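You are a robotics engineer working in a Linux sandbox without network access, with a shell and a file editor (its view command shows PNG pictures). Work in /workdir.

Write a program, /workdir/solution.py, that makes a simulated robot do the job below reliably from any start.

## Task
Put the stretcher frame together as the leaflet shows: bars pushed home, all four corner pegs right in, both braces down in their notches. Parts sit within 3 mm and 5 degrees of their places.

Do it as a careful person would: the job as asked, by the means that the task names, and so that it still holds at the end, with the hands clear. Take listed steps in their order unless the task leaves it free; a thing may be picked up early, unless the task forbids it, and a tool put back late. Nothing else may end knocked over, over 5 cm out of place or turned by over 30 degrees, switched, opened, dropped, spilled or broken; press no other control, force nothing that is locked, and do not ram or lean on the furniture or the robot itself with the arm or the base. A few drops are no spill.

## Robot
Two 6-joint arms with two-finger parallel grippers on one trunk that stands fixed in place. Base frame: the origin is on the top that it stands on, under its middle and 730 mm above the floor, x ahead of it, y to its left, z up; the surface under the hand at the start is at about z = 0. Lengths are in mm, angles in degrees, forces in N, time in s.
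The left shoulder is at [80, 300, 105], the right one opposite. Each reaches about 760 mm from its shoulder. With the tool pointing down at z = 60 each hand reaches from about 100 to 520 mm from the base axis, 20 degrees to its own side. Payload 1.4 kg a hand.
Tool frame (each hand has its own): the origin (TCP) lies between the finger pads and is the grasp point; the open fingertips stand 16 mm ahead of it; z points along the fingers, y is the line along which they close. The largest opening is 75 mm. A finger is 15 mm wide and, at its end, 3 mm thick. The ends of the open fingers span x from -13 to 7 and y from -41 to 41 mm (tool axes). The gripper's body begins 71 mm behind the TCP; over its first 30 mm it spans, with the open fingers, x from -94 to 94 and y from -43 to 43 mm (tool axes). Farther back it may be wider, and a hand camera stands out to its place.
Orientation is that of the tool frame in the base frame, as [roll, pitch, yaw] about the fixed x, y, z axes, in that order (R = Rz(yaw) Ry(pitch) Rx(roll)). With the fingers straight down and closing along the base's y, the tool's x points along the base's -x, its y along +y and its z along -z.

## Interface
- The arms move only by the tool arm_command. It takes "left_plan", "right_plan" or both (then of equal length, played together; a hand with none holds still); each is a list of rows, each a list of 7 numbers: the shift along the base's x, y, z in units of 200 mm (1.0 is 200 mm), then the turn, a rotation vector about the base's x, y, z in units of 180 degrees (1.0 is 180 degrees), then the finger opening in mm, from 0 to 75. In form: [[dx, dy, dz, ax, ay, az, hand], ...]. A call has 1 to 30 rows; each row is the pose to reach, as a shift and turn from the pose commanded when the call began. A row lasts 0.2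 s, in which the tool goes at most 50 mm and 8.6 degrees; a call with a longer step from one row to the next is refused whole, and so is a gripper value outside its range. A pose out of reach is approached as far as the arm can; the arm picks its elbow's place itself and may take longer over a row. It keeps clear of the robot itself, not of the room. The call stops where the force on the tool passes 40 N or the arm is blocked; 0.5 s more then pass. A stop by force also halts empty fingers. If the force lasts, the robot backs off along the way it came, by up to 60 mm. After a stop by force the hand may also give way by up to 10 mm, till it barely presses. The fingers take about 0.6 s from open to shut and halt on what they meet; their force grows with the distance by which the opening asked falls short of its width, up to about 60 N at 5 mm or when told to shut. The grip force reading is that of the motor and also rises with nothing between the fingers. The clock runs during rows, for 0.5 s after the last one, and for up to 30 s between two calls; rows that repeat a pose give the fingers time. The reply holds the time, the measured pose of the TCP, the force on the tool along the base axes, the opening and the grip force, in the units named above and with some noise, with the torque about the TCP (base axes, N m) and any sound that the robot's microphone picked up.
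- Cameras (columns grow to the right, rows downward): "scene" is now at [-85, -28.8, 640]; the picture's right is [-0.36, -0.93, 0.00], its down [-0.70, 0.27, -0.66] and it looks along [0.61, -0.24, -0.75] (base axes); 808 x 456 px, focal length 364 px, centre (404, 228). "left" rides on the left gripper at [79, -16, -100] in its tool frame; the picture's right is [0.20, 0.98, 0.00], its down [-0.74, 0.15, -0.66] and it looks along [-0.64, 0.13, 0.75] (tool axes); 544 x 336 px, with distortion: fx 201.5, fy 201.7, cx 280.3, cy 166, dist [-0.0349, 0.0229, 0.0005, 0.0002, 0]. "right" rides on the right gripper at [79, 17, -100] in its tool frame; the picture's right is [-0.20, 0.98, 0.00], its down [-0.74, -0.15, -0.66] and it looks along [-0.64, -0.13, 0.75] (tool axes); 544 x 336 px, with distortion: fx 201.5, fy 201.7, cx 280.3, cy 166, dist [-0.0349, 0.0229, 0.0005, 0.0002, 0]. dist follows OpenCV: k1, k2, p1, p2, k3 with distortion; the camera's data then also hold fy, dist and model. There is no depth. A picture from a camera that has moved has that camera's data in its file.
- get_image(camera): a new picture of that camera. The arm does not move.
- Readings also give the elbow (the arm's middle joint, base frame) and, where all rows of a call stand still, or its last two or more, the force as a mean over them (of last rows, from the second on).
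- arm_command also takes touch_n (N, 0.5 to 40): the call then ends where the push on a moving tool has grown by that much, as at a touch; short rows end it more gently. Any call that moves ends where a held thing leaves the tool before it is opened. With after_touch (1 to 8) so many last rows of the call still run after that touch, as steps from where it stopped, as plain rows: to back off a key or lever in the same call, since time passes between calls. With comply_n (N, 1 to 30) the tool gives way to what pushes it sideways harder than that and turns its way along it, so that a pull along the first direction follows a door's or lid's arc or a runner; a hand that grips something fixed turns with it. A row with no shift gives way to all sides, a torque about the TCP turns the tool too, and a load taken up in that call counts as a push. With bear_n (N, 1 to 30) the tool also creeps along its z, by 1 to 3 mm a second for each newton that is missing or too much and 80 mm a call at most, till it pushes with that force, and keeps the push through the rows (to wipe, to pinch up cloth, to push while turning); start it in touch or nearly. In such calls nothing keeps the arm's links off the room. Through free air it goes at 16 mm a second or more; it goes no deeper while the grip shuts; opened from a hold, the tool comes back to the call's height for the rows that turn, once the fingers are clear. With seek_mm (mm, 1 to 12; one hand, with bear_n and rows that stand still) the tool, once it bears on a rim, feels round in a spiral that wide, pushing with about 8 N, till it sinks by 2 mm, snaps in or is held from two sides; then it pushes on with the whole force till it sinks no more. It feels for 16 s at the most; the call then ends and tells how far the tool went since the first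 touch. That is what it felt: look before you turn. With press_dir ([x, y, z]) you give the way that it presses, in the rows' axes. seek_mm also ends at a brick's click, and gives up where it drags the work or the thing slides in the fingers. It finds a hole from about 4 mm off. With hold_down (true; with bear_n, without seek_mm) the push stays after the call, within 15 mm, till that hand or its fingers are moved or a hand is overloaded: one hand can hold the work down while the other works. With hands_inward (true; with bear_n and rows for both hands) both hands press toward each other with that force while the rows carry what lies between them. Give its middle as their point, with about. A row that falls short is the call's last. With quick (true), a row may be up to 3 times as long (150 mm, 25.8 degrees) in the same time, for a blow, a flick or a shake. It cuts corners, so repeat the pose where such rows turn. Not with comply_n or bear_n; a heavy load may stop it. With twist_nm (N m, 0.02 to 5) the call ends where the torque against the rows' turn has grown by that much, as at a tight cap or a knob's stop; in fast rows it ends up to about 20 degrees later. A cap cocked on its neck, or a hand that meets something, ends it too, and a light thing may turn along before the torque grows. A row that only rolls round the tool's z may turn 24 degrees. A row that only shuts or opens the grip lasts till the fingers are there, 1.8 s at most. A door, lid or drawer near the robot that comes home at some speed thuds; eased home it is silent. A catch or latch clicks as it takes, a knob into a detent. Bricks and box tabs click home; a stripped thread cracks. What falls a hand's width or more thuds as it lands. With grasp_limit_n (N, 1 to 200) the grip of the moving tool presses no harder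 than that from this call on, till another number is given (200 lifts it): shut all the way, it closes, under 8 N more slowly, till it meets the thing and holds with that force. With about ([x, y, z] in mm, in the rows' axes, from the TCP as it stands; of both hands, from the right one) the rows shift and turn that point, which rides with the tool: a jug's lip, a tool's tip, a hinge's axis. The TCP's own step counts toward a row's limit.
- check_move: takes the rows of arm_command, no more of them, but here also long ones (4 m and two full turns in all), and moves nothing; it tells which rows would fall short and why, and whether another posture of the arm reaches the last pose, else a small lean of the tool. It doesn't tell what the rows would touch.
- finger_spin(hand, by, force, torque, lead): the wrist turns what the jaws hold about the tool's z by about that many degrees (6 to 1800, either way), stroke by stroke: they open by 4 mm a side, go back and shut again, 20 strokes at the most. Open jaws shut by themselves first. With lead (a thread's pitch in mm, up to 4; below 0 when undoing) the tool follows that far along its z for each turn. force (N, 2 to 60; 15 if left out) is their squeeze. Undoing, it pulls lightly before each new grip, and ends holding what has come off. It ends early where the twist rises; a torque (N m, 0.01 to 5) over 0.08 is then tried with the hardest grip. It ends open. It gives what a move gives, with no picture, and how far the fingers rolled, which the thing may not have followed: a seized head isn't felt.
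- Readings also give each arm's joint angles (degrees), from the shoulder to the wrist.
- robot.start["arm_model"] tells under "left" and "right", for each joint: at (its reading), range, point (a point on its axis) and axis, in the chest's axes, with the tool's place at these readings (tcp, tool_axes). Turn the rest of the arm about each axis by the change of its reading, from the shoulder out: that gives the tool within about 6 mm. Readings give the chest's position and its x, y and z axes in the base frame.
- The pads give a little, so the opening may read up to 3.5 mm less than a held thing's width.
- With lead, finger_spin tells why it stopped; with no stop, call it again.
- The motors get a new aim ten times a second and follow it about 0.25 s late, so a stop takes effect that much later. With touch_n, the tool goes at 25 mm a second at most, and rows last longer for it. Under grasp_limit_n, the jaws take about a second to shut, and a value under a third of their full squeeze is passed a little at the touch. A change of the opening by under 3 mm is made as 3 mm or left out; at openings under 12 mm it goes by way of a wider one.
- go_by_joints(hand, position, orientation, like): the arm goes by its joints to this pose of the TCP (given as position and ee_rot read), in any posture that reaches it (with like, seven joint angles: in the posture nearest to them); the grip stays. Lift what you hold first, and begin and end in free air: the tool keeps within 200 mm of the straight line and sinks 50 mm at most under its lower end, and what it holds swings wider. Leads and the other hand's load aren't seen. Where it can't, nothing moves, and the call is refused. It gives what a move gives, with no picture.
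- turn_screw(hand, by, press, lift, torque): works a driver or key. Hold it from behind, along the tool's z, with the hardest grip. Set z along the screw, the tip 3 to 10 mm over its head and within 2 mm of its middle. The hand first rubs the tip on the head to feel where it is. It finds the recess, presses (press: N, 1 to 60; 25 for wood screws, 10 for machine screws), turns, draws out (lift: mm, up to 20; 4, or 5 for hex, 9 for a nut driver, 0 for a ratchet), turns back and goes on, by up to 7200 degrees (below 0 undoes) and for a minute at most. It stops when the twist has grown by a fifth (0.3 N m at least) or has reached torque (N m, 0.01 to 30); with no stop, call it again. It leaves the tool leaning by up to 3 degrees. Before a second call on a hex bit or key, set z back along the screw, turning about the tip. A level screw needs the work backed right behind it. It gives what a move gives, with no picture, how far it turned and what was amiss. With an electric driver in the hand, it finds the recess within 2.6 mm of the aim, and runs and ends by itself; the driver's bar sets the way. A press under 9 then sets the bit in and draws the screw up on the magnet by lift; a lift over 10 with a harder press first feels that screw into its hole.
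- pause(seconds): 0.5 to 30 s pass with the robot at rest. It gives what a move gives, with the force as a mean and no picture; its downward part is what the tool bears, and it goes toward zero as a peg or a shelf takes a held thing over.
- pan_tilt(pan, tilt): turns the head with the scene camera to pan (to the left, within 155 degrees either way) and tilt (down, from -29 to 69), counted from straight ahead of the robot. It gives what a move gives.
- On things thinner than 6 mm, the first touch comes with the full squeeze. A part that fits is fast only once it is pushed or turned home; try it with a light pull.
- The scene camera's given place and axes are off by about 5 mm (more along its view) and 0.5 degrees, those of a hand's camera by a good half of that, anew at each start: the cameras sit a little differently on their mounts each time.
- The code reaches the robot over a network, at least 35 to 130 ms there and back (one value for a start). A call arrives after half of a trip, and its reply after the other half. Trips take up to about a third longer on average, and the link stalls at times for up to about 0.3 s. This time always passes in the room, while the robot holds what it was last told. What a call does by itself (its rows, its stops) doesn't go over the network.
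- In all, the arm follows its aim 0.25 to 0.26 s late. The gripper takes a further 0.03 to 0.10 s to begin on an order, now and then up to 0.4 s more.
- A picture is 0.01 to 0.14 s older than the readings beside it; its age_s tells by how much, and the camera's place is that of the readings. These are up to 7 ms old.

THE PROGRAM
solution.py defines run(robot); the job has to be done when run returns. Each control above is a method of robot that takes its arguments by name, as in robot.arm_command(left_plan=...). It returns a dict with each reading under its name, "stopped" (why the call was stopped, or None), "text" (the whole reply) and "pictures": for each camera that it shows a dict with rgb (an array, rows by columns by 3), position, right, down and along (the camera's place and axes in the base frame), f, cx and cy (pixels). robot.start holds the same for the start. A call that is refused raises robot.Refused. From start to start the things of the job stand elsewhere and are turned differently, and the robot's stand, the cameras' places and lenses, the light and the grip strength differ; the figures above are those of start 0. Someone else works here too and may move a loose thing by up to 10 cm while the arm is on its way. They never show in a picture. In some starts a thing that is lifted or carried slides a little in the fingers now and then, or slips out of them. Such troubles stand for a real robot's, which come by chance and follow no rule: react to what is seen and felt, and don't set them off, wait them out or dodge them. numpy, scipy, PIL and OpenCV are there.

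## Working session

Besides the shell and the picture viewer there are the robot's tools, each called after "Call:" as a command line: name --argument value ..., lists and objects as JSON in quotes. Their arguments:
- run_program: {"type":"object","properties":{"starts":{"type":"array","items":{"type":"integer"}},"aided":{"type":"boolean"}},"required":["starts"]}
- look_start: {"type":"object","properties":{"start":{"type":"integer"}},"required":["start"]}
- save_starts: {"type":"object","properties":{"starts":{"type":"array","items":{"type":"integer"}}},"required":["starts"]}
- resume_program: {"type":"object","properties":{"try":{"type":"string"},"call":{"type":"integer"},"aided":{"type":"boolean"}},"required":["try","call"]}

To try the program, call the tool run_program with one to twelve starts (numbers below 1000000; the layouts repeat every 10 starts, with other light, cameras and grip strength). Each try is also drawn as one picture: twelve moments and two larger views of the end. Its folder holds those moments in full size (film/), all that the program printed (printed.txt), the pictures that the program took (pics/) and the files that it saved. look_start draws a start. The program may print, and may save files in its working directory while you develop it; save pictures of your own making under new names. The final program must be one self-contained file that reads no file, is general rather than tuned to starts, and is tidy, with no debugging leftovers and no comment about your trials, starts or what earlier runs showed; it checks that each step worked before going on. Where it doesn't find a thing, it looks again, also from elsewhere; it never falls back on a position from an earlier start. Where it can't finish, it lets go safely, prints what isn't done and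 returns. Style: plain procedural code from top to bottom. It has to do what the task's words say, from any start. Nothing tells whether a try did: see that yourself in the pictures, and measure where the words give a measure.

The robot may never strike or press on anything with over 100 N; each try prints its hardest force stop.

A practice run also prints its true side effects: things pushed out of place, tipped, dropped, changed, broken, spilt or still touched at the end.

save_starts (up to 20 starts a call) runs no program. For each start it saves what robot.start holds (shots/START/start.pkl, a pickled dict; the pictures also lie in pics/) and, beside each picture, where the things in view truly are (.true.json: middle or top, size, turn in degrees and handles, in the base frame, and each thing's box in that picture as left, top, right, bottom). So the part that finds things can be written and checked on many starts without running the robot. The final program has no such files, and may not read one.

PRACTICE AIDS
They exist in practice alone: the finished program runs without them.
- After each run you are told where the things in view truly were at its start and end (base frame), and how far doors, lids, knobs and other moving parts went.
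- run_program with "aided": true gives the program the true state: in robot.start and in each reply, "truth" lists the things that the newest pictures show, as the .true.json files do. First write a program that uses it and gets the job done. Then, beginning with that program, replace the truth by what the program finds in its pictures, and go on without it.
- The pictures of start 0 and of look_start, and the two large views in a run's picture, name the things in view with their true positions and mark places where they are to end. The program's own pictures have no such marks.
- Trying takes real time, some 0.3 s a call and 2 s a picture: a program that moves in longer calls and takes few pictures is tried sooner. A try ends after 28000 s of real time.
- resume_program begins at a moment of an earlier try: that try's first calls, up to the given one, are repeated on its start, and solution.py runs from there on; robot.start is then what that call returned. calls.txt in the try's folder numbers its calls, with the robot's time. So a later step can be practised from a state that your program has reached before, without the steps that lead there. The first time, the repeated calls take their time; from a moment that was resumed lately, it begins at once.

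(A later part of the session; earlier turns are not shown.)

```bash
cd /workdir && cat src/10_geom.py src/20_models.py src/40_arm.py
```

```text
from dataclasses import dataclass, replace
from types import SimpleNamespace

import cv2
import numpy as np
from scipy.spatial.transform import Rotation

X, Y, Z = np.eye(3)


# ---------------------------------------------------------------- poses

def pose(position=(0, 0, 0), rotation=np.eye(3)):
    T = np.eye(4)
    T[:3, :3], T[:3, 3] = rotation, position
    return T


def turn(axis, degrees):
    return cv2.Rodrigues(np.radians(degrees) * np.asarray(axis, float))[0]


def rotvec(R):
    """The rotation vector of R, in degrees."""
    return np.degrees(Rotation.from_matrix(R).as_rotvec())


def inverse(T):
    return pose(-T[:3, :3].T @ T[:3, 3], T[:3, :3].T)


def place_of(T, points):
    return np.asarray(points, float) @ T[:3, :3].T + T[:3, 3]


def nudged(T, step, pivot=None):
    """T shifted by step[:3] (mm) and turned by step[3:] (degrees) about the pivot."""
    pivot = T[:3, 3] if pivot is None else pivot
    R = turn(step[3:], 1)
    return pose(pivot + R @ (T[:3, 3] - pivot) + step[:3], R @ T[:3, :3])


def lifted(T, mm):
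    return pose(mm * Z) @ T


def gap(goal, T):
    """The step that takes T to goal."""
    return np.r_[goal[:3, 3] - T[:3, 3], rotvec(goal[:3, :3] @ T[:3, :3].T)]


def yaw_of(T):
    return np.degrees(np.arctan2(T[1, 0], T[0, 0]))


def wrap(angle, period=360):
    return (angle + period / 2) % period - period / 2


def flat_pose(x, y, z, yaw):
    return pose((x, y, z), turn(Z, yaw))


def norm(v):
    return float(np.linalg.norm(v))


def unit(v):
    return v / np.linalg.norm(v, axis=-1, keepdims=True)



# ---------------------------------------------------------------- the parts' shapes
# A part's own frame: x along it, z up from its underside (a peg's: from under its head).

BOARD_TOP, BAR_TOP, BAR_HALF, NOTCH_HALF, NOTCH_FLOOR = 12., 20.5, 17.9, 12.55, 9.5
LONG_HOLE, SHORT_HOLE = 132., 102.
BRACE_TOP, BRACE_HALF, BRACE_SEAT, LAP_HALF, LAP_FLOOR = 10.3, 11.9, 10., 12.6, 4.9
HOLDER_TOP, HEAD_TOP, PEG_TIP = 22.5, 11.8, np.array([0, 0, -19.3])
SIZES = {"board": (880, 350, BOARD_TOP), "long bar": (300, 36, BAR_TOP), "short bar": (240, 36, BAR_TOP), "long brace": (299, 24, BRACE_TOP),
         "short brace": (238, 24, BRACE_TOP), "holder": (200, 40, HOLDER_TOP), "peg": (15, 15, HEAD_TOP)}

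# Rough colours, as [log brightness, log red/blue, log green/red].
WOOD, BRACE, GREY = np.array([.15, .45, -.16]), np.array([-.05, .68, -.29]), np.array([0., 0, 0])
GREEN, BROWN, TABLE = np.array([-.85, -.2, .35]), np.array([-1.15, .46, -.29]), np.array([-.1, .66, -.23])
SHADE = np.array([-.65, .05, -.02])


def segment(a, b, spacing=1.0):
    """Points along an edge, as rows of [place, step to the next, number]."""
    a, b = np.array(a, float), np.array(b, float)
    n = max(1, round(norm(b - a) / spacing) - 1)
    t = np.arange(1, n + 1)[:, None] / (n + 1)
    return np.c_[a + t * (b - a), np.tile((b - a) / (n + 1), (n, 1)), np.arange(n) - n // 2]


def circle(x, z, radius, n=32):
    a = np.arange(n) * 2 * np.pi / n
    c, s, zero = radius * np.cos(a), radius * np.sin(a), np.zeros(n)
    return np.c_[x + c, s, z + zero, -s * 2 * np.pi / n, c * 2 * np.pi / n, zero, np.arange(n) * 2]


def extruded(half_outline, half_width, spacing=1.0):
    """The edges of a part whose side view is this outline and its mirror image."""
    outline = list(half_outline) + [(-x, z) for x, z in reversed(half_outline)]
    edges = []
    for (x0, z0), (x1, z1) in zip(outline, outline[1:] + outline[:1]):
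        edges.append(segment((x0, -half_width, z0), (x0, half_width, z0), spacing))
        edges += [segment((x0, y, z0), (x1, y, z1), spacing) for y in (-half_width, half_width)]
    return edges


def shape(colour, side, edges, slabs=(), holes=(), rods=(), slot=None):
    """slabs: (x0, x1, half width, z0, z1), mirrored in x, as is the shaded slot; holes: (x, z, radius); rods: (radius, z0, z1)."""
    boxes = np.array([[(a, -y, z0), (b, y, z1)] for x0, x1, y, z0, z1 in slabs
                      for a, b in (((x0, x1), (-x1, -x0)) if x0 else ((-x1, x1),))])
    edges = edges + [circle(*hole) for hole in holes] + [circle(0, z, r) for r, z0, z1 in rods for z in (z0, z1)]
    return SimpleNamespace(colour=colour, side=side, edges=np.vstack(edges), boxes=boxes, holes=holes, rods=rods, slot=slot)


def long_bar_shape(end=150, slot=114, low=7.1, high=14):
    outline = [(end, 0), (end, low), (slot, low), (slot, high), (end, high), (end, BAR_TOP), (NOTCH_HALF, BAR_TOP), (NOTCH_HALF, NOTCH_FLOOR)]
    slabs = [(0, end, BAR_HALF, 0, low), (0, slot, BAR_HALF, low, NOTCH_FLOOR), (NOTCH_HALF, slot, BAR_HALF, NOTCH_FLOOR, high),
             (NOTCH_HALF, end, BAR_HALF, high, BAR_TOP)]
    return shape(WOOD, WOOD + SHADE, extruded(outline, BAR_HALF), slabs, [(x, BAR_TOP, 4.05) for x in (-LONG_HOLE, LONG_HOLE)],
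                 slot=(slot - .1, end - .01, BAR_HALF - .01, low - .01, high + .01))


def short_bar_shape(shoulder=84, taper=115.8, tip=119.8, low=6.9, high=13.5, half=17.8):
    edges = extruded([(shoulder, 0), (shoulder, BAR_TOP), (NOTCH_HALF, BAR_TOP), (NOTCH_HALF, NOTCH_FLOOR)], BAR_HALF)
    for s in (-1, 1):
        edges += [segment((s * tip, 3 - half, z), (s * tip, half - 3, z)) for z in (low + 1.5, high - 1.4)]
        for z in (low, high):
            edges.append(segment((s * shoulder, -half, z), (s * shoulder, half, z)))
            edges += [segment((s * shoulder, y, z), (s * taper, y, z)) for y in (-half, half)]
    slabs = [(0, shoulder, BAR_HALF, 0, NOTCH_FLOOR), (NOTCH_HALF, shoulder, BAR_HALF, NOTCH_FLOOR, BAR_TOP),
             (shoulder, taper, half, low, high), (shoulder, tip, half - 3, low + 1.5, high - 1.4)]
    return shape(WOOD, WOOD + SHADE, edges, slabs, [(x, high, 3.8) for x in (-SHORT_HOLE, SHORT_HOLE)])


SHAPES = {
    "board": shape(GREY, TABLE + SHADE, extruded([(440, 0), (440, BOARD_TOP)], 175, 2), [(0, 440, 175, 0, BOARD_TOP)]),
    "long bar": long_bar_shape(),
    "short bar": short_bar_shape(),
    "short brace": shape(BRACE, BRACE + SHADE, extruded([(119.2, 0), (119.2, BRACE_TOP), (LAP_HALF, BRACE_TOP), (LAP_HALF, LAP_FLOOR)], BRACE_HALF),
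                         [(0, 119.2, BRACE_HALF, 0, LAP_FLOOR), (LAP_HALF, 119.2, BRACE_HALF, LAP_FLOOR, BRACE_TOP)]),
    "long brace": shape(BRACE, BRACE + SHADE, extruded([(LAP_HALF, LAP_FLOOR), (LAP_HALF, 0), (149.5, 0), (149.5, BRACE_TOP)], BRACE_HALF),
                        [(LAP_HALF, 149.5, BRACE_HALF, 0, LAP_FLOOR), (0, 149.5, BRACE_HALF, LAP_FLOOR, BRACE_TOP)]),
    "holder": shape(GREEN, GREEN, extruded([(100.3, 0), (100.3, HOLDER_TOP)], 20), [(0, 100.3, 20, 0, HOLDER_TOP)]),
    "peg": shape(BROWN, BROWN, [], rods=[(7.3, .2, HEAD_TOP - .5), (3.5, -16.3, .2), (1.9, PEG_TIP[2], -16.3)]),
}

# ---------------------------------------------------------------- the arms
# "Read" poses are those of the motors; "true" poses are those that the hand's camera shows.

JOINTS = [0, 1, 3, 4, 5, 6]
BACKLASH = np.array([.15, 0, 0, 0, .14, .05])  # degrees either way, of the joints that gravity doesn't preload
FLEX = .04  # how far a link gives, as a share of its motor's lag
DOWN = np.diag([-1., 1, -1])


class Trouble(Exception):
    """A step went wrong."""


def read_pose(reply, hand):
    return pose(reply[hand + "_position"], Rotation.from_euler("xyz", reply[hand + "_ee_rot"], degrees=True).as_matrix())


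def new_arm(robot, hand):
    start = robot.start
    model, chest = start["arm_model"][hand], np.round(start["chest position"]) * Z
    pick = lambda key: np.array(model[key], float)[JOINTS]
    arm = SimpleNamespace(robot=robot, hand=hand, zero=pick("at"), limits=pick("range"), points=pick("point") + chest, axes=unit(pick("axis")),
                          tool=pose(model["tcp"] + chest, Rotation.from_matrix(np.transpose(model["tool_axes"])).as_matrix()),
                          lag=np.outer((1, -1), (.55, 1.2, 1., .85, .85, .85)), way=np.zeros(6), taken_up=np.zeros(6), sightings=[], learned=None,
                          load=None, grip=75., mount=inverse(read_pose(start, hand)) @ camera_pose(start["pictures"][hand]))
    arm.aim = arm.motors = np.array(start[hand + "_joint angles"])[JOINTS]
    take_reading(arm, start)
    return arm


def links(arm, q):
    """The tool's pose at these joint angles, and each joint's place and axis."""
    R, t, points, axes = np.eye(3), np.zeros(3), np.zeros((6, 3)), np.zeros((6, 3))
    for i in range(6):
        points[i], axes[i] = R @ arm.points[i] + t, R @ arm.axes[i]
        R = R @ turn(arm.axes[i], q[i] - arm.zero[i])
        t = points[i] - R @ arm.points[i]
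    return pose(t, R) @ arm.tool, points, axes


def forward(arm, q):
    """The tool's pose at these joint angles, and its motion (mm, degrees) per degree of each joint."""
    T, points, axes = links(arm, q)
    return T, np.vstack([np.radians(np.cross(axes, T[:3, 3] - points)).T, axes.T])


def joints_for(arm, goal, q=None):
    """The joint angles for a read pose, or None if it is beyond the arm's length."""
    if q is None:
        bearing = np.degrees(np.arctan2(*(goal[:2, 3] - arm.points[0, :2])[::-1])) * arm.axes[0, 2]
        q = np.array([bearing, 25, 85, 60, 90, 0])
        q[5] = yaw_of(inverse(forward(arm, q)[0]) @ goal) * np.sign(arm.axes[5] @ arm.tool[:3, 2])
    scale = np.array([1, 1, 1, 4, 4, 4])
    for _ in range(25):
        T, J = forward(arm, q)
        miss, J = gap(goal, T) * scale, J * scale[:, None]
        if norm(miss) < .01:
            return q
        step = np.linalg.solve(J.T @ J + .001 * np.eye(6), J.T @ miss)
        q = q + step * min(1, 20 / np.abs(step).max())
    return None


def leeway(arm, q):
    """Degrees left to the nearest joint stop or to a stretched elbow."""
    return -1 if q is None else min((q - arm.limits[:, 0]).min(), (arm.limits[:, 1] - q).min(), q[2] - 22)


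def take_reading(arm, reply):
    """Takes the joints' angles from a reply: the motors', less what backlash and flex have swallowed."""
    angles = np.array(reply[arm.hand + "_joint angles"])[JOINTS]
    motors = joints_for(arm, read_pose(reply, arm.hand), angles)
    motors = angles if motors is None else motors
    arm.taken_up, arm.motors = np.clip(arm.taken_up + motors - arm.motors, -BACKLASH, BACKLASH), motors
    arm.q = motors - arm.taken_up - FLEX * np.clip(arm.aim - motors, -4, 4)
    arm.read = forward(arm, arm.q)[0]
    arm.opening, arm.force = reply[arm.hand + "_opening"], np.array(reply[arm.hand + "_ft_force"])


# The difference between true and read poses is learned from the pictures, as a Gaussian process over postures and time.

def error_terms(arm, q):
    T, J = forward(arm, q)
    base = np.eye(6)
    base[:3, 3:] = np.radians(np.cross(np.eye(3), T[:3, 3] - arm.points[0])).T
    return np.c_[J * 1.5, base * (6, 6, 3, 1, 1, 1), np.kron(np.eye(2), T[:3, :3]) * (1, 1, 1, .4, .4, .4)], J


def error_covariance(a, b):
    """a, b: (joint angles, count of the sighting, fixed terms, Jacobians), each an array over sightings."""
    apart = (((a[0][:, None] - b[0][None]) * (1, 1, 1, 1, 1, .4)) ** 2).sum(2)
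    drift = .5 ** 2 * np.exp(-apart / 5000) + .14 ** 2 * np.exp(-np.sqrt(apart) / 20 - np.abs(a[1][:, None] - b[1][None]) / 2)
    rows = lambda terms: terms.reshape(6 * len(terms), -1)
    return rows(a[2]) @ rows(b[2]).T + np.kron(drift, np.ones((6, 6))) * (rows(a[3]) @ rows(b[3]).T)


def learn_error(arm, true, spread):
    count = arm.sightings[-1][1] + 1 if arm.sightings else 0
    arm.sightings = arm.sightings[-69:] + [(arm.q, count, *error_terms(arm, arm.q), gap(true, arm.read), spread)]
    columns = [np.array(c) for c in zip(*arm.sightings)]
    covariance = error_covariance(columns, columns)
    for i, noise in enumerate(columns[5]):
        covariance[6 * i:6 * i + 6, 6 * i:6 * i + 6] += noise + spread_of(.1, .1, .1, .04, .04, .04)
    arm.learned = columns, np.linalg.solve(covariance, columns[4].ravel()), covariance


def error_at(arm, q):
    if arm.learned is None:
        return np.zeros(6)
    columns, weights, _ = arm.learned
    here = [np.array([c]) for c in (q, columns[1][-1], *error_terms(arm, q))]
    return error_covariance(here, columns) @ weights


def error_spread(arm):
    """How unsure the tool's true pose is before the next sighting."""
    here = [np.array([c]) for c in (arm.q, arm.sightings[-1][1] + 1 if arm.sightings else 0, *error_terms(arm, arm.q))]
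    spread = error_covariance(here, here)
    if arm.learned is not None:
        link = error_covariance(here, arm.learned[0])
        spread = spread - link @ np.linalg.solve(arm.learned[2], link.T)
    return spread


def true_pose(arm):
    return nudged(arm.read, error_at(arm, arm.q))


def joints_for_true(arm, goal, q=None):
    for _ in range(2):
        rough = joints_for(arm, goal, q) if q is None else q
        q = None if rough is None else joints_for(arm, nudged(goal, -error_at(arm, rough)), rough)
        if q is None:
            return None
    return q


def send(arm, aims, rest=3):
    """Plays these joint aims, one a row, and holds the last for `rest` rows more."""
    rows, last = [], arm.aim
    for aim in aims:
        aim = np.clip(aim, arm.limits[:, 0] + .3, arm.limits[:, 1] - .3)
        step = gap(forward(arm, aim)[0], forward(arm, last)[0])
        count = int(max(norm(step[:3]) / 42, norm(step[3:]) / 7.5)) + 1
        rows += list(np.linspace(last, aim, count + 1)[1:])
        last = aim
    rows += [last] * rest
    for first in range(0, len(rows), 30):
        origin = forward(arm, arm.aim)[0]
        plan = [[*(gap(forward(arm, q)[0], origin) / (200, 200, 200, 180, 180, 180)).tolist(), arm.grip] for q in rows[first:first + 30]]
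        reply = arm.robot.arm_command(**{arm.hand + "_plan": plan})
        arm.aim = rows[first:first + 30][-1]
        take_reading(arm, reply)
        if arm.load and arm.grip == 0 and arm.opening < 4:
            arm.load.held, arm.load.lost, arm.load = False, True, None
            reply = {"stopped": "what it held has slipped out"}
        if reply["stopped"]:
            arm.aim = arm.motors
            raise Trouble(f"the {arm.hand} arm stopped: {reply['stopped']}")


def lag_for(arm, way):
    return np.where(way > 0, arm.lag[0], np.where(way < 0, arm.lag[1], arm.aim - arm.q))


def follow(arm, path, free=True, rest=4):
    """Takes the joints along the path, aiming ahead of each by as much as its friction holds it back."""
    aims, turning_point, begin = [], arm.q.copy(), arm.q.copy()
    way = np.zeros(6)
    for q in path:
        goes = np.abs(q - turning_point) > np.where((q - turning_point) * way > 0, 0, .06)
        way = np.where(goes, np.sign(q - turning_point), way)
        turning_point = np.where(goes, q, turning_point)
        aims.append(turning_point + lag_for(arm, way))
    last_leg = path[-1] - (path[-6] if len(path) > 5 else begin)
    send(arm, aims, rest)
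    arm.way = np.where(way != 0, way, arm.way)
    if free:
        for j in np.flatnonzero((last_leg * way > .5) & (np.abs(arm.q - path[-1]) < 1)):
            arm.lag[int(way[j] < 0), j] += .3 * (path[-1][j] - arm.q[j])


def trim(arm, q, slack, point=(0, 0, 0), rounds=5):
    """Works the joints through their friction till a point of the tool is within `slack` (3 mm, 3 degrees) of where the angles q put it."""
    goal = forward(arm, q)[0] @ pose(point)
    for _ in range(rounds):
        miss = gap(goal, arm.read @ pose(point)) / slack
        if max(norm(miss[:3]), norm(miss[3:])) < 1 or np.abs(arm.aim - arm.q).max() > 3:
            return
        J = forward(arm, arm.q)[1]
        J[:3] += np.radians(np.cross(J[3:].T, arm.read[:3, :3] @ point)).T
        J /= np.array(slack)[:, None]
        best, step = np.inf, None
        for chosen in range(1, 64):
            used = (chosen >> np.arange(6)) & 1
            trial = np.linalg.solve((J * used).T @ (J * used) + .05 * np.eye(6), (J * used).T @ miss)
            unsure = np.array([.08, .13, .13, .08, .06, .08]) * used * np.where(trial * arm.way > 0, 1, 1.6)
            cost = ((miss - J @ trial) ** 2).sum() + ((J * unsure) ** 2).sum()
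            if cost < best:
                best, step = cost, trial
        way = np.sign(step) * (np.abs(step) > .01)
        onward = arm.aim + step + np.abs(way) * (way * BACKLASH - arm.taken_up)
        aim = np.where((way * arm.way > 0) | (way == 0), onward, arm.q + step + .85 * lag_for(arm, way))
        arm.way = np.where(way != 0, way, arm.way)
        send(arm, [(arm.aim + aim) / 2, aim], 3)


def straight_path(arm, q, end, pace):
    """Joint angles that take the tool straight from those given to a read pose, `pace` mm a row; None if the arm can't."""
    begin, least = forward(arm, q)[0], min(leeway(arm, q), 0)
    step, path = gap(end, begin), []
    for share in np.linspace(0, 1, int(max(norm(step[:3]), 4 * norm(step[3:])) / pace) + 2)[1:]:
        q = joints_for(arm, nudged(begin, share * step), q)
        if q is None or leeway(arm, q) < least - .5:
            return None
        path.append(q)
    return path


def glide(arm, goal, pace=8, free=True):
    """Takes the tool to a true pose, in a straight line if it can."""
    end = joints_for_true(arm, goal)
    if leeway(arm, end) < 0:
        raise Trouble(f"the arm can't reach {goal[:3, 3].round()}")
    path = straight_path(arm, arm.q, forward(arm, end)[0], pace)
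    if path is None:
        path = list(np.linspace(arm.q, end, int(6 * np.abs(end - arm.q).max() / pace) + 2)[1:])
    follow(arm, path, free)


def set_grip(arm, opening):
    if opening != arm.grip:
        arm.grip = float(opening)
        send(arm, [], 5)


def take_up_aim(arm):
    """Brings the arm's commanded pose, which no reading tells, to a known one just above where the tool is."""
    for rise in (6, 2, 0):
        T = lifted(arm.read, rise)
        q = joints_for(arm, T, arm.q)
        if leeway(arm, q) > 0:
            angles = Rotation.from_matrix(T[:3, :3]).as_euler("xyz", degrees=True)
            reply = arm.robot.go_by_joints(hand=arm.hand, position=T[:3, 3].tolist(), orientation=angles.tolist())
            arm.aim = q
            take_reading(arm, reply)
            return
```

```bash
cd /workdir && cat src/60_hand.py src/80_run.py
```

```text
# ---------------------------------------------------------------- taking, setting down and pushing

ROUGH, FINE = (1.5, 1.5, 1.2, 1, 1, 1), (.7, .7, .7, .5, .5, .3)
CLEAR = BOARD_TOP + 48  # what is this high passes over everything
HALF_TURN = pose(rotation=turn(Z, 180))
ELBOW_BENDS = (48, 36, 0)  # the straighter the elbow, the less finely the arm moves


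def grasp_pose(along, tilt, tips):
    """The tool on a part, its camera toward the part's -x, leaning by `tilt`, with the fingertips `tips` over the part's underside."""
    R = turn(Y, -tilt) @ DOWN
    tip = FINGER[3:5] @ R.T
    return pose((along - tip[:, 0].mean(), 0, tips - tip[:, 2].min()), R)


def reach_to(arm, *poses, bend=0):
    """The least leeway that the joints have in these true poses, with the elbow bent by so much at least."""
    least = np.inf
    for T in poses:
        q = joints_for_true(arm, T)
        least = min(least, leeway(arm, q) if q is None or q[2] > bend else -1)
        if least < 0:
            break
    return least


def can_carry(arm, pick, place, lift, bend):
    """Whether the tool reaches both poses and can cross from one to the other, `lift` higher, in a straight line."""
    over = lifted(pick, lift), lifted(place, lift)
    if reach_to(arm, pick, place, bend=bend) < 1.5 or reach_to(arm, *over) < 1.5:
        return False
    return straight_path(arm, joints_for_true(arm, over[0]), forward(arm, joints_for_true(arm, over[1]))[0], 60) is not None


def high_over(arm, tool):
    """The tool's pose lifted till it and its load pass over everything, or as far as the arm can."""
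    points = place_of(tool, FINGER[3:5])
    if arm.load:
        points = np.vstack([points, place_of(tool @ arm.in_hand, SHAPES[arm.load.kind].edges[:, :3])])
    lifts = np.linspace(max(CLEAR - points[:, 2].min(), 0), 0, 17)
    return lifted(tool, next((mm for mm in lifts if reach_to(arm, lifted(tool, mm)) > 1), 0))


def rise(work):
    here = true_pose(work.arm)
    high = high_over(work.arm, here)
    if high[2, 3] > here[2, 3] + 4:
        glide(work.arm, high, 4 if work.arm.load else 8)


def travel(work, goal, opening=None):
    """Rises, crosses over everything and stops over the goal."""
    rise(work)
    if opening is not None:
        work.arm.grip = float(opening)
    glide(work.arm, high_over(work.arm, goal), 25)


def servo(work, aim, needed, slack, point=(0, 0, 0)):
    """Brings the tool to the pose that `aim` gives for the parts as last seen; looks and corrects till it is within the slack."""
    arm = work.arm
    for _ in range(4):
        if norm(gap(aim(), true_pose(arm))[:3]) > 3:
            glide(arm, aim(), 6)
        q = joints_for_true(arm, aim(), arm.q)
        if q is not None:
            trim(arm, q, slack, point)
        look(work, *needed)
        miss = gap(aim() @ pose(point), true_pose(arm) @ pose(point)) / slack
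        if max(norm(miss[:3]), norm(miss[3:])) < 1.3:
            return
    if norm(miss[:3] * slack[:3]) > 4:
        raise Trouble("the hand doesn't get to where it should")


def approach(work, aim, needed, opening, over, slack):
    """Brings the hand down to the pose that `aim` gives, with a stop `over` mm above it; the needed parts are watched on the way."""
    travel(work, aim(), opening)
    look(work, *needed)
    servo(work, lambda: lifted(aim(), over), needed, ROUGH)
    glide(work.arm, lifted(aim(), over / 2), 5)
    look(work, *needed)
    servo(work, aim, needed, slack)


def pick_up(work, part, grasp):
    arm, (_, width, height) = work.arm, SIZES[part.kind]
    needed = [part.seat[0], part] if part.seat else [part]
    approach(work, lambda: part.pose @ grasp, needed, width + 22, height + 3, FINE if part.kind == "peg" else ROUGH)
    set_grip(arm, 0)
    if abs(arm.opening + 1.5 - width) > 4:
        grasped = arm.opening
        set_grip(arm, width + 22)
        part.lost = True
        raise Trouble(f"the fingers shut to {grasped} mm, not on the {part.kind}")
    arm.load, part.held, part.seat, arm.in_hand = part, True, None, inverse(true_pose(arm)) @ part.pose
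    arm.play = spread_of(.3, .5, .3, .5, 1, .1) if part.kind == "peg" else spread_of(.5, 1, .3, 1, .3, 1)
    look(work)


def sink(work, mm):
    """Lowers the hand slowly and straight from where it is."""
    glide(work.arm, lifted(true_pose(work.arm), -mm), 1.5, False)


def ease(arm, poses):
    """Takes the tool through these true poses, one a row, in touch with the work."""
    path = [arm.q]
    for T in poses:
        path.append(joints_for_true(arm, T, path[-1]))
        if path[-1] is None:
            raise Trouble("the arm is at the end of its reach")
    follow(arm, path[1:], False)


def wriggle(arm, goal, pivot, twist, rows=24):
    """Takes the tool slowly to a true pose, twisting about the upright through a point of it."""
    begin, poses = true_pose(arm), []
    for k in range(1, rows + 1):
        centre, fade = nudged(begin, gap(goal, begin) * min(1, 1.4 * k / rows)), min(1, k / 2, (rows - k) / 3)
        poses.append(nudged(centre, np.r_[0, 0, 0, fade * twist * np.sin(k * np.pi / 6) * Z], place_of(centre, pivot)))
    ease(arm, poses)


def work_in(arm, goal, pivot, twist):
    """Twists what the hand holds down into its seat, in strokes so short that it never presses hard; gives how high it stays."""
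    above, stalls = lambda: true_pose(arm)[2, 3] - goal[2, 3], 0
    while stalls < 2 and (before := above()) > .3:
        wriggle(arm, lifted(goal, max(before - 5, -1.5)), pivot, twist)
        stalls = 0 if before - above() > .8 else stalls + 1
        DEBUG_STROKE(above(), arm.force)
    return above()


def let_go(work):
    """Stops pressing and opens the fingers off what they hold, which is taken to stand where it is."""
    arm, part = work.arm, work.arm.load
    send(arm, [arm.motors], 1)
    part.pose, arm.way = true_pose(arm) @ arm.in_hand, np.zeros(6)
    arm.load, part.held = None, False
    set_grip(arm, SIZES[part.kind][1] + 16)


def lay_flat(part, height=BOARD_TOP):
    part.pose, part.spread = flat_pose(*part.pose[:2, 3], height, yaw_of(part.pose)), lying(1.5, .7)


def overlap(part, other, margin=0):
    """Whether the parts come within the margin of each other, seen from above."""
    length, width, _ = SIZES[other.kind]
    return covers(part, ground_grid(other.pose, length / 2 - 1, width / 2 - 1, 5), margin).any()


def fingers_fit(work, part, along):
    """Whether the open fingers find room beside the part."""
    half = SIZES[part.kind][1] / 2
    points = place_of(part.pose, [(along + x, s * (half + y), 0) for x in (-12, 0, 12) for y in (8, 17) for s in (-1, 1)])
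    return not any(covers(other, points, 1).any() for other in work.parts[1:] if other is not part and not other.lost)


def plan_carry(work, part, goal, best, lift):
    """A grasp on the part, the nearer to `best` along it the better, and the way round in which it can then go to the goal; or None."""
    arm = work.arm
    if part.held:
        ways = [way for way in (np.eye(4), HALF_TURN) if reach_to(arm, goal @ way @ inverse(arm.in_hand)) > 0]
        return (None, max(ways, key=lambda way: (goal @ way)[:3, 0] @ part.pose[:3, 0])) if ways else None
    end = min(SIZES[part.kind][0] / 2 - 35, 115) - 15 * (part.kind == "short bar")
    alongs = [s * a for a in np.linspace(26, end, 5) for s in (-1, 1)] + [best]
    options = sorted((abs(along - best) + 1.5 * abs(tilt) + 40 * rank, along, tilt, bend)
                     for along in alongs for tilt in range(-20, 41, 10) for rank, bend in enumerate(ELBOW_BENDS))
    for _, along, tilt, bend in options:
        for flip in (np.eye(4), HALF_TURN):
            grasp = flip @ grasp_pose(along, tilt, 2.5 if "brace" in part.kind else 4)
            for way in (flip, flip @ HALF_TURN):
                if fingers_fit(work, part, along * flip[0, 0]) and can_carry(arm, part.pose @ grasp, goal @ way @ grasp, lift, bend):
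                    return grasp, way
    return None


def take(work, part, goal, best, lift):
    """Takes the part, unless it is in the hand; gives the way round in which it is to go to the goal."""
    plan = plan_carry(work, part, goal, best, lift)
    if plan is None:
        raise Trouble(f"the hand can't take the {part.kind} to its place")
    if not part.held:
        pick_up(work, part, plan[0])
    return plan[1]


def bring(work, aim, needed):
    """Lifts the part in the hand and carries it over the pose that `aim` gives."""
    rise(work)
    look(work)
    travel(work, aim(0))
    look(work, *needed)


def set_down(work, goal, needed):
    """Sets the part in the hand down on the board, at the pose that `goal` gives."""
    arm, part = work.arm, work.arm.load
    aim = lambda mm: lifted(goal(), mm) @ inverse(arm.in_hand)
    bring(work, aim, needed)
    servo(work, lambda: aim(24), needed, ROUGH)
    servo(work, lambda: aim(3), needed, FINE, arm.in_hand[:3, 3])
    sink(work, part.pose[2, 3] - goal()[2, 3] + .5)
    let_go(work)
    lay_flat(part)
    rise(work)
    look(work, *needed, part)


def push_pose(tilt, tips, face):
    """The tool with the fingers' fronts against the plane x = 0, of a face this high, to push toward -x."""
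    tool = grasp_pose(0, tilt, tips)
    front = place_of(tool, np.linspace(FINGER[2], FINGER[1], 60))
    return pose((-front[front[:, 2] <= face, 0].min(), 0, 0)) @ tool


def push(work, part, contact, distance, opening=70, tips=4, room=5):
    """Slides a part by so far with the fingers' fronts; `contact` gives the pose on its face whose -x is the way to go."""
    arm = work.arm
    for tilt in range(0, 41, 5):
        tool = push_pose(tilt, tips, BAR_TOP)
        aim = lambda mm: contact() @ pose((-mm, 0, 0)) @ tool
        if reach_to(arm, lifted(aim(-room), BAR_TOP + 12 - tips), aim(-room), aim(distance)) > 1.5:
            break
    else:
        raise Trouble(f"the hand can't get behind the {part.kind}")
    approach(work, lambda: aim(-room), [part], opening, BAR_TOP + 3 - tips, (.8, .8, 1, .7, .7, .2))
    end, back, way = aim(distance), aim(distance - room), -contact()[:3, 0]
    glide(arm, end, 2.5, False)
    glide(arm, back, 3, False)
    part.pose = pose(max(distance - 2, 0) * way) @ part.pose
    rise(work)


# ---------------------------------------------------------------- the job

def sight_board(robot, arms):
    for pan in (None, -30., 0., -60., 30., 60.):
        if pan is not None:
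            robot.pan_tilt(pan=pan, tilt=48.)
        board = find_board(scene_view(robot, arms))
        if board:
            board.spread = lying(0, 0)
            return board
    raise Trouble("the work board is nowhere to be seen")


def start_work(robot):
    """Finds the board and the parts, and gives each part its place in the frame."""
    arms = [new_arm(robot, hand) for hand in ("left", "right")]
    board = sight_board(robot, arms)
    arm = min(arms, key=lambda a: norm(a.points[0] - board.pose[:3, 3]))
    arm.mount = fit_mount(robot.start["pictures"][arm.hand], arm.mount, arm.opening)
    work = SimpleNamespace(arm=arm, arms=arms, board=board, parts=[board])
    take_up_aim(arm)
    missing = ["long bar", "long bar", "short bar", "short bar", "long brace", "short brace", "holder"]
    for attempt in range(6):
        for part in find_parts(work, missing, attempt):
            work.parts.append(part)
            missing.remove(part.kind)
        if not missing:
            break
    else:
        raise Trouble(f"the {missing[0]} is nowhere to be seen")
    of_kind = lambda kind: [part for part in work.parts if part.kind == kind]
    work.first, work.second = sorted(of_kind("long bar"), key=lambda bar: norm(bar.pose[:3, 3] - first_bar_spot(work)[:3, 3]))
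    work.sides = sorted(of_kind("short bar"), key=lambda bar: -place_of(inverse(board.pose), bar.pose[:3, 3])[0])
    work.bars, work.braces, work.holder = [work.first, *work.sides, work.second], of_kind("short brace") + of_kind("long brace"), of_kind("holder")[0]
    work.corners = [(bar, side) for bar in (work.first, work.second) for side in work.sides]
    homes = [(0, 0, 0, 0), (-LONG_HOLE, SHORT_HOLE, 0, 90), (LONG_HOLE, SHORT_HOLE, 0, 90), (0, 2 * SHORT_HOLE, 0, 0),
             (0, SHORT_HOLE, BRACE_SEAT, 90), (0, SHORT_HOLE, BRACE_SEAT, 0)]
    for part, home in zip(work.bars + work.braces, homes):
        part.home = flat_pose(*home)
    sockets = [pose((x, 0, HOLDER_TOP)) for x in PEG_SOCKETS]
    work.pegs = [Part("peg", work.holder.pose @ socket, lying(1, 0), seat=(work.holder, socket)) for socket in sockets]
    work.parts += work.pegs
    return work


def get_bearings(work):
    """Sweeps the hand's camera over the board, to learn how far the arm's readings are off."""
    for bearing, reach in ((42, 330), (15, 270), (-15, 270), (-42, 330))[::1 if work.arm.q[0] > 0 else -1]:
        glide(work.arm, post(work, bearing, reach), 30)
        look(work)


def steps_left(work):
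    """The leaflet's steps that aren't done, in their order: what is amiss, the parts that the hand may hold for it, and the step."""
    steps = [] if first_bar_laid(work) else [("the first long bar isn't laid out", [work.first], lay_first_bar)]
    steps += [("a short bar isn't home", [bar], fit_short_bar, bar) for bar in work.sides if not joined(work, bar)]
    if not joined(work, work.second):
        steps.append(("the second long bar isn't home", [work.second], fit_second_bar))
    steps += [("a corner peg isn't in", work.pegs, fit_peg, *corner) for corner in work.corners if not pegged(work, *corner)]
    steps += [(f"the {brace.kind} isn't down", [brace], fit_brace, brace) for brace in work.braces if not brace_down(work, brace)]
    if not steps and not (at_home(work, work.second, 1.8) and all(at_home(work, part, 2.5) for part in work.sides + work.braces)):
        steps.append(("the frame isn't square", [], true_up))
    return steps


def empty_hand(work):
    if work.arm.load in work.pegs:
        stand_peg(work, work.holder, next(x for x in PEG_SOCKETS if not peg_in(work, work.holder, x)))
    elif work.arm.load:
        put_aside(work, work.arm.load)


def recover(work):
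    """After a mishap: backs off and looks for what has gone astray."""
    rise(work)
    take_up_aim(work.arm)
    find_lost(work)
    if not work.arm.load:
        get_bearings(work)


def assemble(work, mishaps):
    shaken = False
    for _ in range(40):
        try:
            if shaken:
                recover(work)
            elif not work.arm.learned:
                get_bearings(work)
            shaken = False
            find_lost(work)
            if not (steps := steps_left(work)):
                return
            DEBUG_STEP(work, steps[0][0])
            _, may_hold, step, *parts = steps[0]
            if work.arm.load not in may_hold:
                empty_hand(work)
            step(work, *parts)
        except (Trouble, work.arm.robot.Refused) as trouble:
            print("Trouble:", trouble)
            shaken, mishaps = True, mishaps - 1
            if mishaps < 0:
                return


def stand_back(work):
    """Leaves the hand empty and high above the board's side."""
    arm = work.arm
    for last_resort in (False, True):
        try:
            if not last_resort:
                empty_hand(work)
            elif arm.load:
                sink(work, place_of(true_pose(arm) @ arm.in_hand, SHAPES[arm.load.kind].edges[:, :3])[:, 2].min() - BOARD_TOP - BAR_TOP)
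                let_go(work)
            rise(work)
            glide(arm, post(work, -42, height=150), 25)
            return
        except (Trouble, arm.robot.Refused) as trouble:
            print("Trouble:", trouble)


def run(robot):
    try:
        work = start_work(robot)
    except (Trouble, robot.Refused) as trouble:
        print(f"Nothing is done: {trouble}.")
        return
    assemble(work, mishaps=12)
    stand_back(work)
    left = [amiss for amiss, *_ in steps_left(work)]
    print(f"Not done: {'; '.join(left)}." if left else "The frame is together.")
```

```bash
cd /workdir && cat src/30_vision.py src/35_fingers.py
```

```text
# ---------------------------------------------------------------- fitting the shapes to a picture

COLOUR_SPREAD, DARK_SPREAD = np.array([.45, .1, .07]), np.array([.3, .35, .15])  # a dark thing's tint changes with the light on it
GAMMA = 1.5


def camera_pose(picture):
    axes = np.c_[picture["right"], picture["down"], picture["along"]]
    return pose(picture["position"], Rotation.from_matrix(axes).as_matrix())


def make_view(picture, camera):
    rgb = picture["rgb"].astype(np.float32)
    r, g, b = np.log(np.moveaxis(rgb, 2, 0) + 8)
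    return SimpleNamespace(rgb=rgb, light=(rgb / 255) ** GAMMA, tone=np.dstack([(r + g + b) / 3, r - b, g - r]), camera=camera, hidden=np.zeros(r.shape, np.uint8),
                           f=np.array([picture["f"], picture.get("fy", picture["f"])]), centre=np.array([picture["cx"], picture["cy"]]),
                           dist=np.array(picture.get("dist", np.zeros(5)), float))


def project(view, points):
    """Pixels of points that are given in the camera's frame."""
    x, y = (points[:, :2] / np.maximum(points[:, 2:], 1)).T
    k1, k2, p1, p2, k3 = view.dist
    r2 = np.minimum(x * x + y * y, 6)
    k = 1 + r2 * (k1 + r2 * (k2 + r2 * k3))
    return view.centre + view.f * np.c_[x * k + 2 * p1 * x * y + p2 * (r2 + 2 * x * x), y * k + 2 * p2 * x * y + p1 * (r2 + 2 * y * y)]


def pixels_of(view, points):
    return project(view, place_of(inverse(view.camera), points))


def in_sight(view, pixels, border=2):
    h, w = view.hidden.shape
    u, v = np.round(np.clip(pixels, -1e4, 1e4)).astype(int).T
    inside = (u >= border) & (u < w - border) & (v >= border) & (v < h - border)
    return inside & (view.hidden[v.clip(0, h - 1), u.clip(0, w - 1)] == 0)


def cast(parts, origin, rays):
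    """How far each ray goes (in ray lengths), and the colour that it should meet there: none behind the board, the first of the parts."""
    depth = origin[2] / np.maximum(-rays[:, 2], 1e-6)
    ground = place_of(inverse(parts[0].pose), origin + depth[:, None] * rays)
    colour = np.where(((ground[:, 1] < -165) | (np.abs(ground[:, 0]) > 560))[:, None], np.nan, TABLE)
    for part in parts:
        form, back = SHAPES[part.kind], inverse(part.pose)
        o, d = place_of(back, origin), rays @ back[:3, :3].T + 1e-12
        up = part.pose[2, :3]
        for low, high in form.boxes:
            a, b = (low - o) / d, (high - o) / d
            enter = np.minimum(a, b)
            t = enter.max(1)
            hit = np.flatnonzero((t < np.maximum(a, b).min(1)) & (t > 0) & (t < depth))
            depth[hit] = t[hit]
            colour[hit] = np.where(np.abs(up[enter[hit].argmax(1)])[:, None] > .7, form.colour, form.side)
            p = o + t[hit, None] * d[hit]
            for x, z, radius in form.holes:
                colour[hit[(np.hypot(p[:, 0] - x, p[:, 1]) < radius) & (np.abs(p[:, 2] - z) < .01)]] = form.colour + 2 * SHADE
            if form.slot:
                x0, x1, y, z0, z1 = form.slot
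                colour[hit[((np.abs(p) > (x0, -1, z0)) & (np.abs(p) < (x1, y, z1))).all(1)]] = form.colour + 2 * SHADE
        for radius, z0, z1 in form.rods:
            a, b = (d[:, :2] ** 2).sum(1), d[:, :2] @ o[:2]
            root = np.sqrt(np.maximum(b * b - a * (o[:2] @ o[:2] - radius ** 2), 0))
            ends = (np.array([[z0], [z1]]) - o[2]) / d[:, 2]
            t = np.maximum((-b - root) / a, ends.min(0))
            hit = np.flatnonzero((t < np.minimum((-b + root) / a, ends.max(0))) & (t > 0) & (t < depth))
            depth[hit] = t[hit]
            colour[hit] = np.where((t == ends.min(0))[hit, None], form.colour, form.side)
    return depth, colour


def outline_of(part, eye):
    """A part's edge points in its own frame; a rod's flanks depend on where it is seen from."""
    form = SHAPES[part.kind]
    flank = unit(np.cross(Z, place_of(inverse(part.pose), eye)) + 1e-9)
    return np.vstack([form.edges] + [segment(s * r * flank + z0 * Z, s * r * flank + z1 * Z)
                                     for r, z0, z1 in form.rods for s in (-1, 1)])


def thin_out(view, points, steps, numbers, spacing):
    """Of edge points in the camera's frame, those in sight about `spacing` pixels apart; with their pixels and normals."""
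    pixels = project(view, points)
    along = project(view, points + steps) - pixels
    length = np.linalg.norm(along, axis=1) + 1e-6
    every = 2 ** np.round(np.log2(spacing / length)).clip(0, 6)
    keep = np.flatnonzero((points[:, 2] > 20) & (numbers % every == 0) & in_sight(view, pixels))
    return keep, pixels[keep], along[keep, ::-1] * (1, -1) / length[keep, None]


def edge_samples(view, parts, spacing, outlines_only, ignored):
    """The edge points that should show in the picture, and the change of colour to expect across each."""
    eye, back = view.camera[:3, 3], inverse(view.camera)
    rows = [outline_of(part, eye) for part in parts]
    owner = np.concatenate([np.full(len(r), i) for i, r in enumerate(rows)])
    points = np.vstack([place_of(back @ part.pose, r[:, :3]) for part, r in zip(parts, rows)])
    steps = np.vstack([r[:, 3:6] @ (back @ part.pose)[:3, :3].T for part, r in zip(parts, rows)])
    rows = np.vstack(rows)
    keep, pixels, normals = thin_out(view, points, steps, rows[:, 6], spacing)
    points, owner, crosswise = points[keep], owner[keep], np.abs(unit(rows[keep, 3:6])[:, 0]) < .8
    across = np.c_[normals / view.f, np.zeros(len(keep))]
    rays = np.vstack([points / points[:, 2:] + k * across for k in (0, -.6, .6, -2.2, 2.2)])
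    depth, colour = cast(parts, eye, rays @ view.camera[:3, :3].T)
    colour = colour.reshape(5, -1, 3)
    change = colour[4] - colour[3] if outlines_only else colour[2] - colour[1]
    tinted = np.linalg.norm((change / COLOUR_SPREAD)[:, 1:], axis=1) > 2.5
    lone = (colour[1] == colour[3]).all(1) & (colour[2] == colour[4]).all(1)
    usable = (depth[:len(keep)] > points[:, 2] - 1) & (np.linalg.norm((colour[2] - colour[1]) / COLOUR_SPREAD, axis=1) > .8)
    usable &= np.array([part not in ignored for part in parts])[owner] & (tinted | lone & (not outlines_only))
    usable &= ~(colour[3:, :, :2] > (-.2, .3)).all((0, 2))  # between two wooden tops, a gap's far side would be taken for the edge
    dark = np.array([part.kind == "peg" for part in parts])[owner[usable], None]
    probe = change[usable] / np.where(dark, DARK_SPREAD, COLOUR_SPREAD * (1e3 if outlines_only else 1, 1, 1)) ** 2
    return SimpleNamespace(points=points[usable], owner=owner[usable], pixels=pixels[usable], normals=normals[usable], crosswise=crosswise[usable],
                           weight=np.where(lone, 1, .15)[usable], probe=probe / (probe * change[usable]).sum(1, keepdims=True))


def profiles(image, samples, offsets):
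    """The picture's values along each sample's normal, smoothed along the edge."""
    line = samples.pixels[:, None] + offsets[None, :, None] * samples.normals[:, None]
    along = (samples.normals[:, ::-1] * (1, -1))[:, None]
    return sum(cv2.remap(image, (line + k * along).astype(np.float32), None, cv2.INTER_LINEAR, borderMode=cv2.BORDER_REPLICATE)
               for k in (-1, 0, 1)) / 3


def edge_candidates(view, samples, reach, count):
    """Up to `count` offsets (pixels) along each normal at which the expected edge may lie, and how well each matches."""
    step, rows = .5, np.arange(len(samples.pixels))[:, None]
    offsets = np.arange(-reach - 3, reach + 3.1, step)
    tone = np.einsum("nkc,nc->nk", profiles(view.tone, samples, offsets), samples.probe)
    rise = tone[:, 6:] - tone[:, :-6]
    middle = offsets[3:-3]
    free = in_sight(view, (samples.pixels[:, None] + middle[None, :, None] * samples.normals[:, None]).reshape(-1, 2))
    peaks = np.where((rise >= np.roll(rise, 1, 1)) & (rise > np.roll(rise, -1, 1)) & free.reshape(rise.shape), rise, 0)[:, 3:-3]
    best = np.argsort(-peaks, axis=1)[:, :count]
    match = np.clip((peaks[rows, best] - .12) / .35, 0, 1)
    rgb = profiles(view.light, samples, offsets)
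    slope = rgb[:, 2:] - rgb[:, :-2]
    at = best + 6
    way = rgb[rows, at + 4] - rgb[rows, at - 4]
    near = at[..., None] + np.arange(-4, 5)
    steep = np.einsum("nckd,ncd->nck", slope[rows[..., None], near - 1], way)
    steep = np.maximum(steep - .4 * steep[..., 2:-2].max(2, keepdims=True), 0) * np.hanning(13)[2:-2] + 1e-12
    return (steep * offsets[near]).sum(2) / steep.sum(2), match


def pixel_motion(view, samples, pivots):
    """How far each sample moves along its normal per mm and per degree of a motion about its pivot."""
    p, n = samples.points, samples.normals * view.f
    pull = np.c_[n, -(n * p[:, :2]).sum(1) / p[:, 2]] / p[:, 2:] @ view.camera[:3, :3].T
    return np.c_[pull, np.radians(np.cross(place_of(view.camera, p) - pivots, pull))]


def settle(motion, offsets, match, weight, information, pull, step, widths, noise):
    """The step that draws the samples to their candidates, as the window about each narrows."""
    for width in widths:
        likeness = match * np.exp(-.5 * ((offsets - (motion @ step)[:, None]) / width) ** 2)
        total = likeness.sum(1) + 1e-9
        w = weight * total / (total + .25) / max(noise, width) ** 2
        normal = information + motion.T @ (motion * w[:, None])
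        step = np.linalg.solve(normal, pull + motion.T @ (w * (likeness * offsets).sum(1) / total))
    return step, normal


def agreement(motion, offsets, match, steps, width):
    shifts = (steps @ motion.T).astype(np.float32)
    return (match * np.maximum(1 - ((offsets - shifts[..., None]) / (2 * width)) ** 2, 0)).max(-1)


def fit(view, parts, camera_spread, pivot, wide=True, ignored=()):
    """Moves the camera and the parts, each within its spread, till their edges lie on the picture's.

    A part with `held` set rides with the camera. Leaves in each part how many edge points were in sight and what share matched."""
    n, random = len(parts), np.random.default_rng(0)
    prior = np.zeros((6 * n + 6, 6 * n + 6))
    for i, spread in enumerate([part.spread for part in parts] + [camera_spread]):
        prior[6 * i:6 * i + 6, 6 * i:6 * i + 6] = np.linalg.inv(spread)
    moved = np.zeros(6 * n + 6)
    normal = prior
    for part in parts:
        part.seen, part.share = 0, 0.
    for spacing, reach, widths in [(12, 36, (4, 3, 2, 2))][:wide] + [(7, 9, (4, 3, 2.5, 2, 1.5, 1)), (4, 3, (1.5, 1, .8, .6, .6))]:
        samples = edge_samples(view, parts, spacing, reach > 20, ignored)
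        if len(samples.owner) < 10:
            break
        offsets, match = edge_candidates(view, samples, reach, 4 if reach > 20 else 2)
        motion = np.zeros((len(offsets), n + 1, 6))
        centres = np.array([part.pose[:3, 3] for part in parts])
        motion[np.arange(len(offsets)), samples.owner] = pixel_motion(view, samples, centres[samples.owner])
        loose = np.array([not part.held for part in parts])[samples.owner]
        motion[:, n] = -pixel_motion(view, samples, pivot) * loose[:, None]
        motion = motion.reshape(len(offsets), -1)
        starts = [np.zeros(6 * n + 6)]
        if reach > 20:
            tries = random.multivariate_normal(np.zeros(len(prior)), np.linalg.inv(prior), 600, method="cholesky")
            tries *= random.uniform(.2, 1.2, (600, 1))
            starts += list(tries[np.argsort(-agreement(motion, offsets, match, tries, 4).sum(1))[:7]])
        results = [settle(motion, offsets, match, samples.weight if reach < 20 else 1, prior, -prior @ moved, s, widths, .7) for s in starts]
        step, normal = max(results, key=lambda r: agreement(motion, offsets, match, r[0], 1.5).sum() - .5 * r[0] @ prior @ r[0])
        moved += step
        for i, part in enumerate(parts):
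            part.pose = nudged(part.pose, step[6 * i:6 * i + 6])
            if part.held:
                part.pose = nudged(part.pose, step[-6:], pivot)
        view.camera = nudged(view.camera, step[-6:], pivot)
        good = agreement(motion, offsets, match, step, .6) > .3
        for i, part in enumerate(parts):
            weight = samples.weight * (samples.owner == i)
            across = weight * samples.crosswise
            part.seen, part.share = weight.sum(), min(weight @ good / max(weight.sum(), 1), (across @ good + 4) / (across.sum() + 4))
        view.debug = (samples, offsets, match, motion, step, good)
    spread = np.linalg.inv(normal)
    for i, part in enumerate(parts):
        part.spread = spread[6 * i:6 * i + 6, 6 * i:6 * i + 6]
    return spread[-6:, -6:]


def spread_of(*sigmas):
    return np.diag(np.square(np.maximum(sigmas, 1e-3)))


def lying(mm, degrees):
    return spread_of(mm, mm, .05, .02, .02, degrees)


@dataclass(eq=False)
class Part:
    kind: str
    pose: np.ndarray
    spread: np.ndarray
    home: np.ndarray = None  # its pose in the finished frame
    seat: tuple = None  # the part that it sits in, and its pose there
    held: bool = False
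    lost: bool = False
    seen: float = 0
    share: float = 0

# ---------------------------------------------------------------- the fingers in their own camera's picture
# Points of a finger: x and z of the tool frame, y outward from its pad.

FINGER = np.array([(6.6, 24.6, -52), (7.2, 7.3, -11.7), (6.6, 2.8, 15.7), (6.6, .1, 15.7), (-5.5, -.35, 14.3), (-59.2, 2.8, -45)])
FINGER_ROOT = np.array([(7, 26, -52), (7, 24, -71), (7, 2, -71), (-59, 2, -71), (-59, 24, -71)])
GRIPPER_BODY = np.array([(x, y, z) for x, z in ((6, -63), (6, -110), (-60, -66), (-60, -110)) for y in (-45, 45)], float)


def finger_points(points, side, opening):
    return (points + (0, opening / 2, 0)) * (1, side, 1)


def hide_gripper(view, mount, opening, margin=5):
    """Marks the pixels that the gripper covers."""
    blocks = [finger_points(p, side, opening) for side in (-1, 1) for p in (FINGER[1:], np.vstack([FINGER[:2], FINGER[-1:], FINGER_ROOT]))]
    for block in blocks + [GRIPPER_BODY]:
        corners = project(view, place_of(inverse(mount), block))
        cv2.fillConvexPoly(view.hidden, cv2.convexHull(np.round(corners * 8).astype(np.int32)), 1, shift=3)
    view.hidden = cv2.dilate(view.hidden, np.ones((margin, margin)))


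def finger_samples(view, opening):
    """Points of the fingers' outline, where the picture should go from dark to light."""
    back, rows, inner = inverse(view.camera), [], []
    for side in (-1, 1):
        corners = finger_points(FINGER, side, opening)
        pad_shows = side * view.camera[1, 3] < opening / 2 - 3
        for i in (0, 1, 2, 3, 4) if pad_shows else (0, 1, 2):
            rows.append(segment(corners[i], corners[i + 1], .5))
            inner.append(np.tile(finger_points(np.array([0, 3, -10.]), side, opening), (len(rows[-1]), 1)))
    rows, inner = np.vstack(rows), np.vstack(inner)
    points = place_of(back, rows[:, :3])
    keep, pixels, normals = thin_out(view, points, rows[:, 3:6] @ back[:3, :3].T, rows[:, 6], 2)
    normals *= np.sign(((pixels - pixels_of(view, inner[keep])) * normals).sum(1, keepdims=True))
    keep, pixels, normals = (a[pixels[:, 1] < view.centre[1] + 75] for a in (keep, pixels, normals))
    return SimpleNamespace(points=points[keep], pixels=pixels, normals=normals, probe=np.tile([1.2, 0, 0], (len(keep), 1)))


def fit_mount(picture, mount, opening):
    """Where the camera truly sits on the gripper, by the fingers' outline in its picture."""
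    view, moved = make_view(picture, mount), np.zeros(6)
    prior = np.linalg.inv(spread_of(3, 3, 3, .35, .35, .35))
    for reach, widths in ((16, (10, 7, 5, 3, 2)), (5, (2, 1.5, 1)), (3, (1, .7, .7))):
        samples = finger_samples(view, opening)
        offsets, match = edge_candidates(view, samples, reach, 2)
        motion = -pixel_motion(view, samples, view.camera[:3, 3])
        step, _ = settle(motion, offsets, match, 1, prior, -prior @ moved, np.zeros(6), widths, .7)
        view.camera = nudged(view.camera, step)
        moved += step
    return view.camera
```

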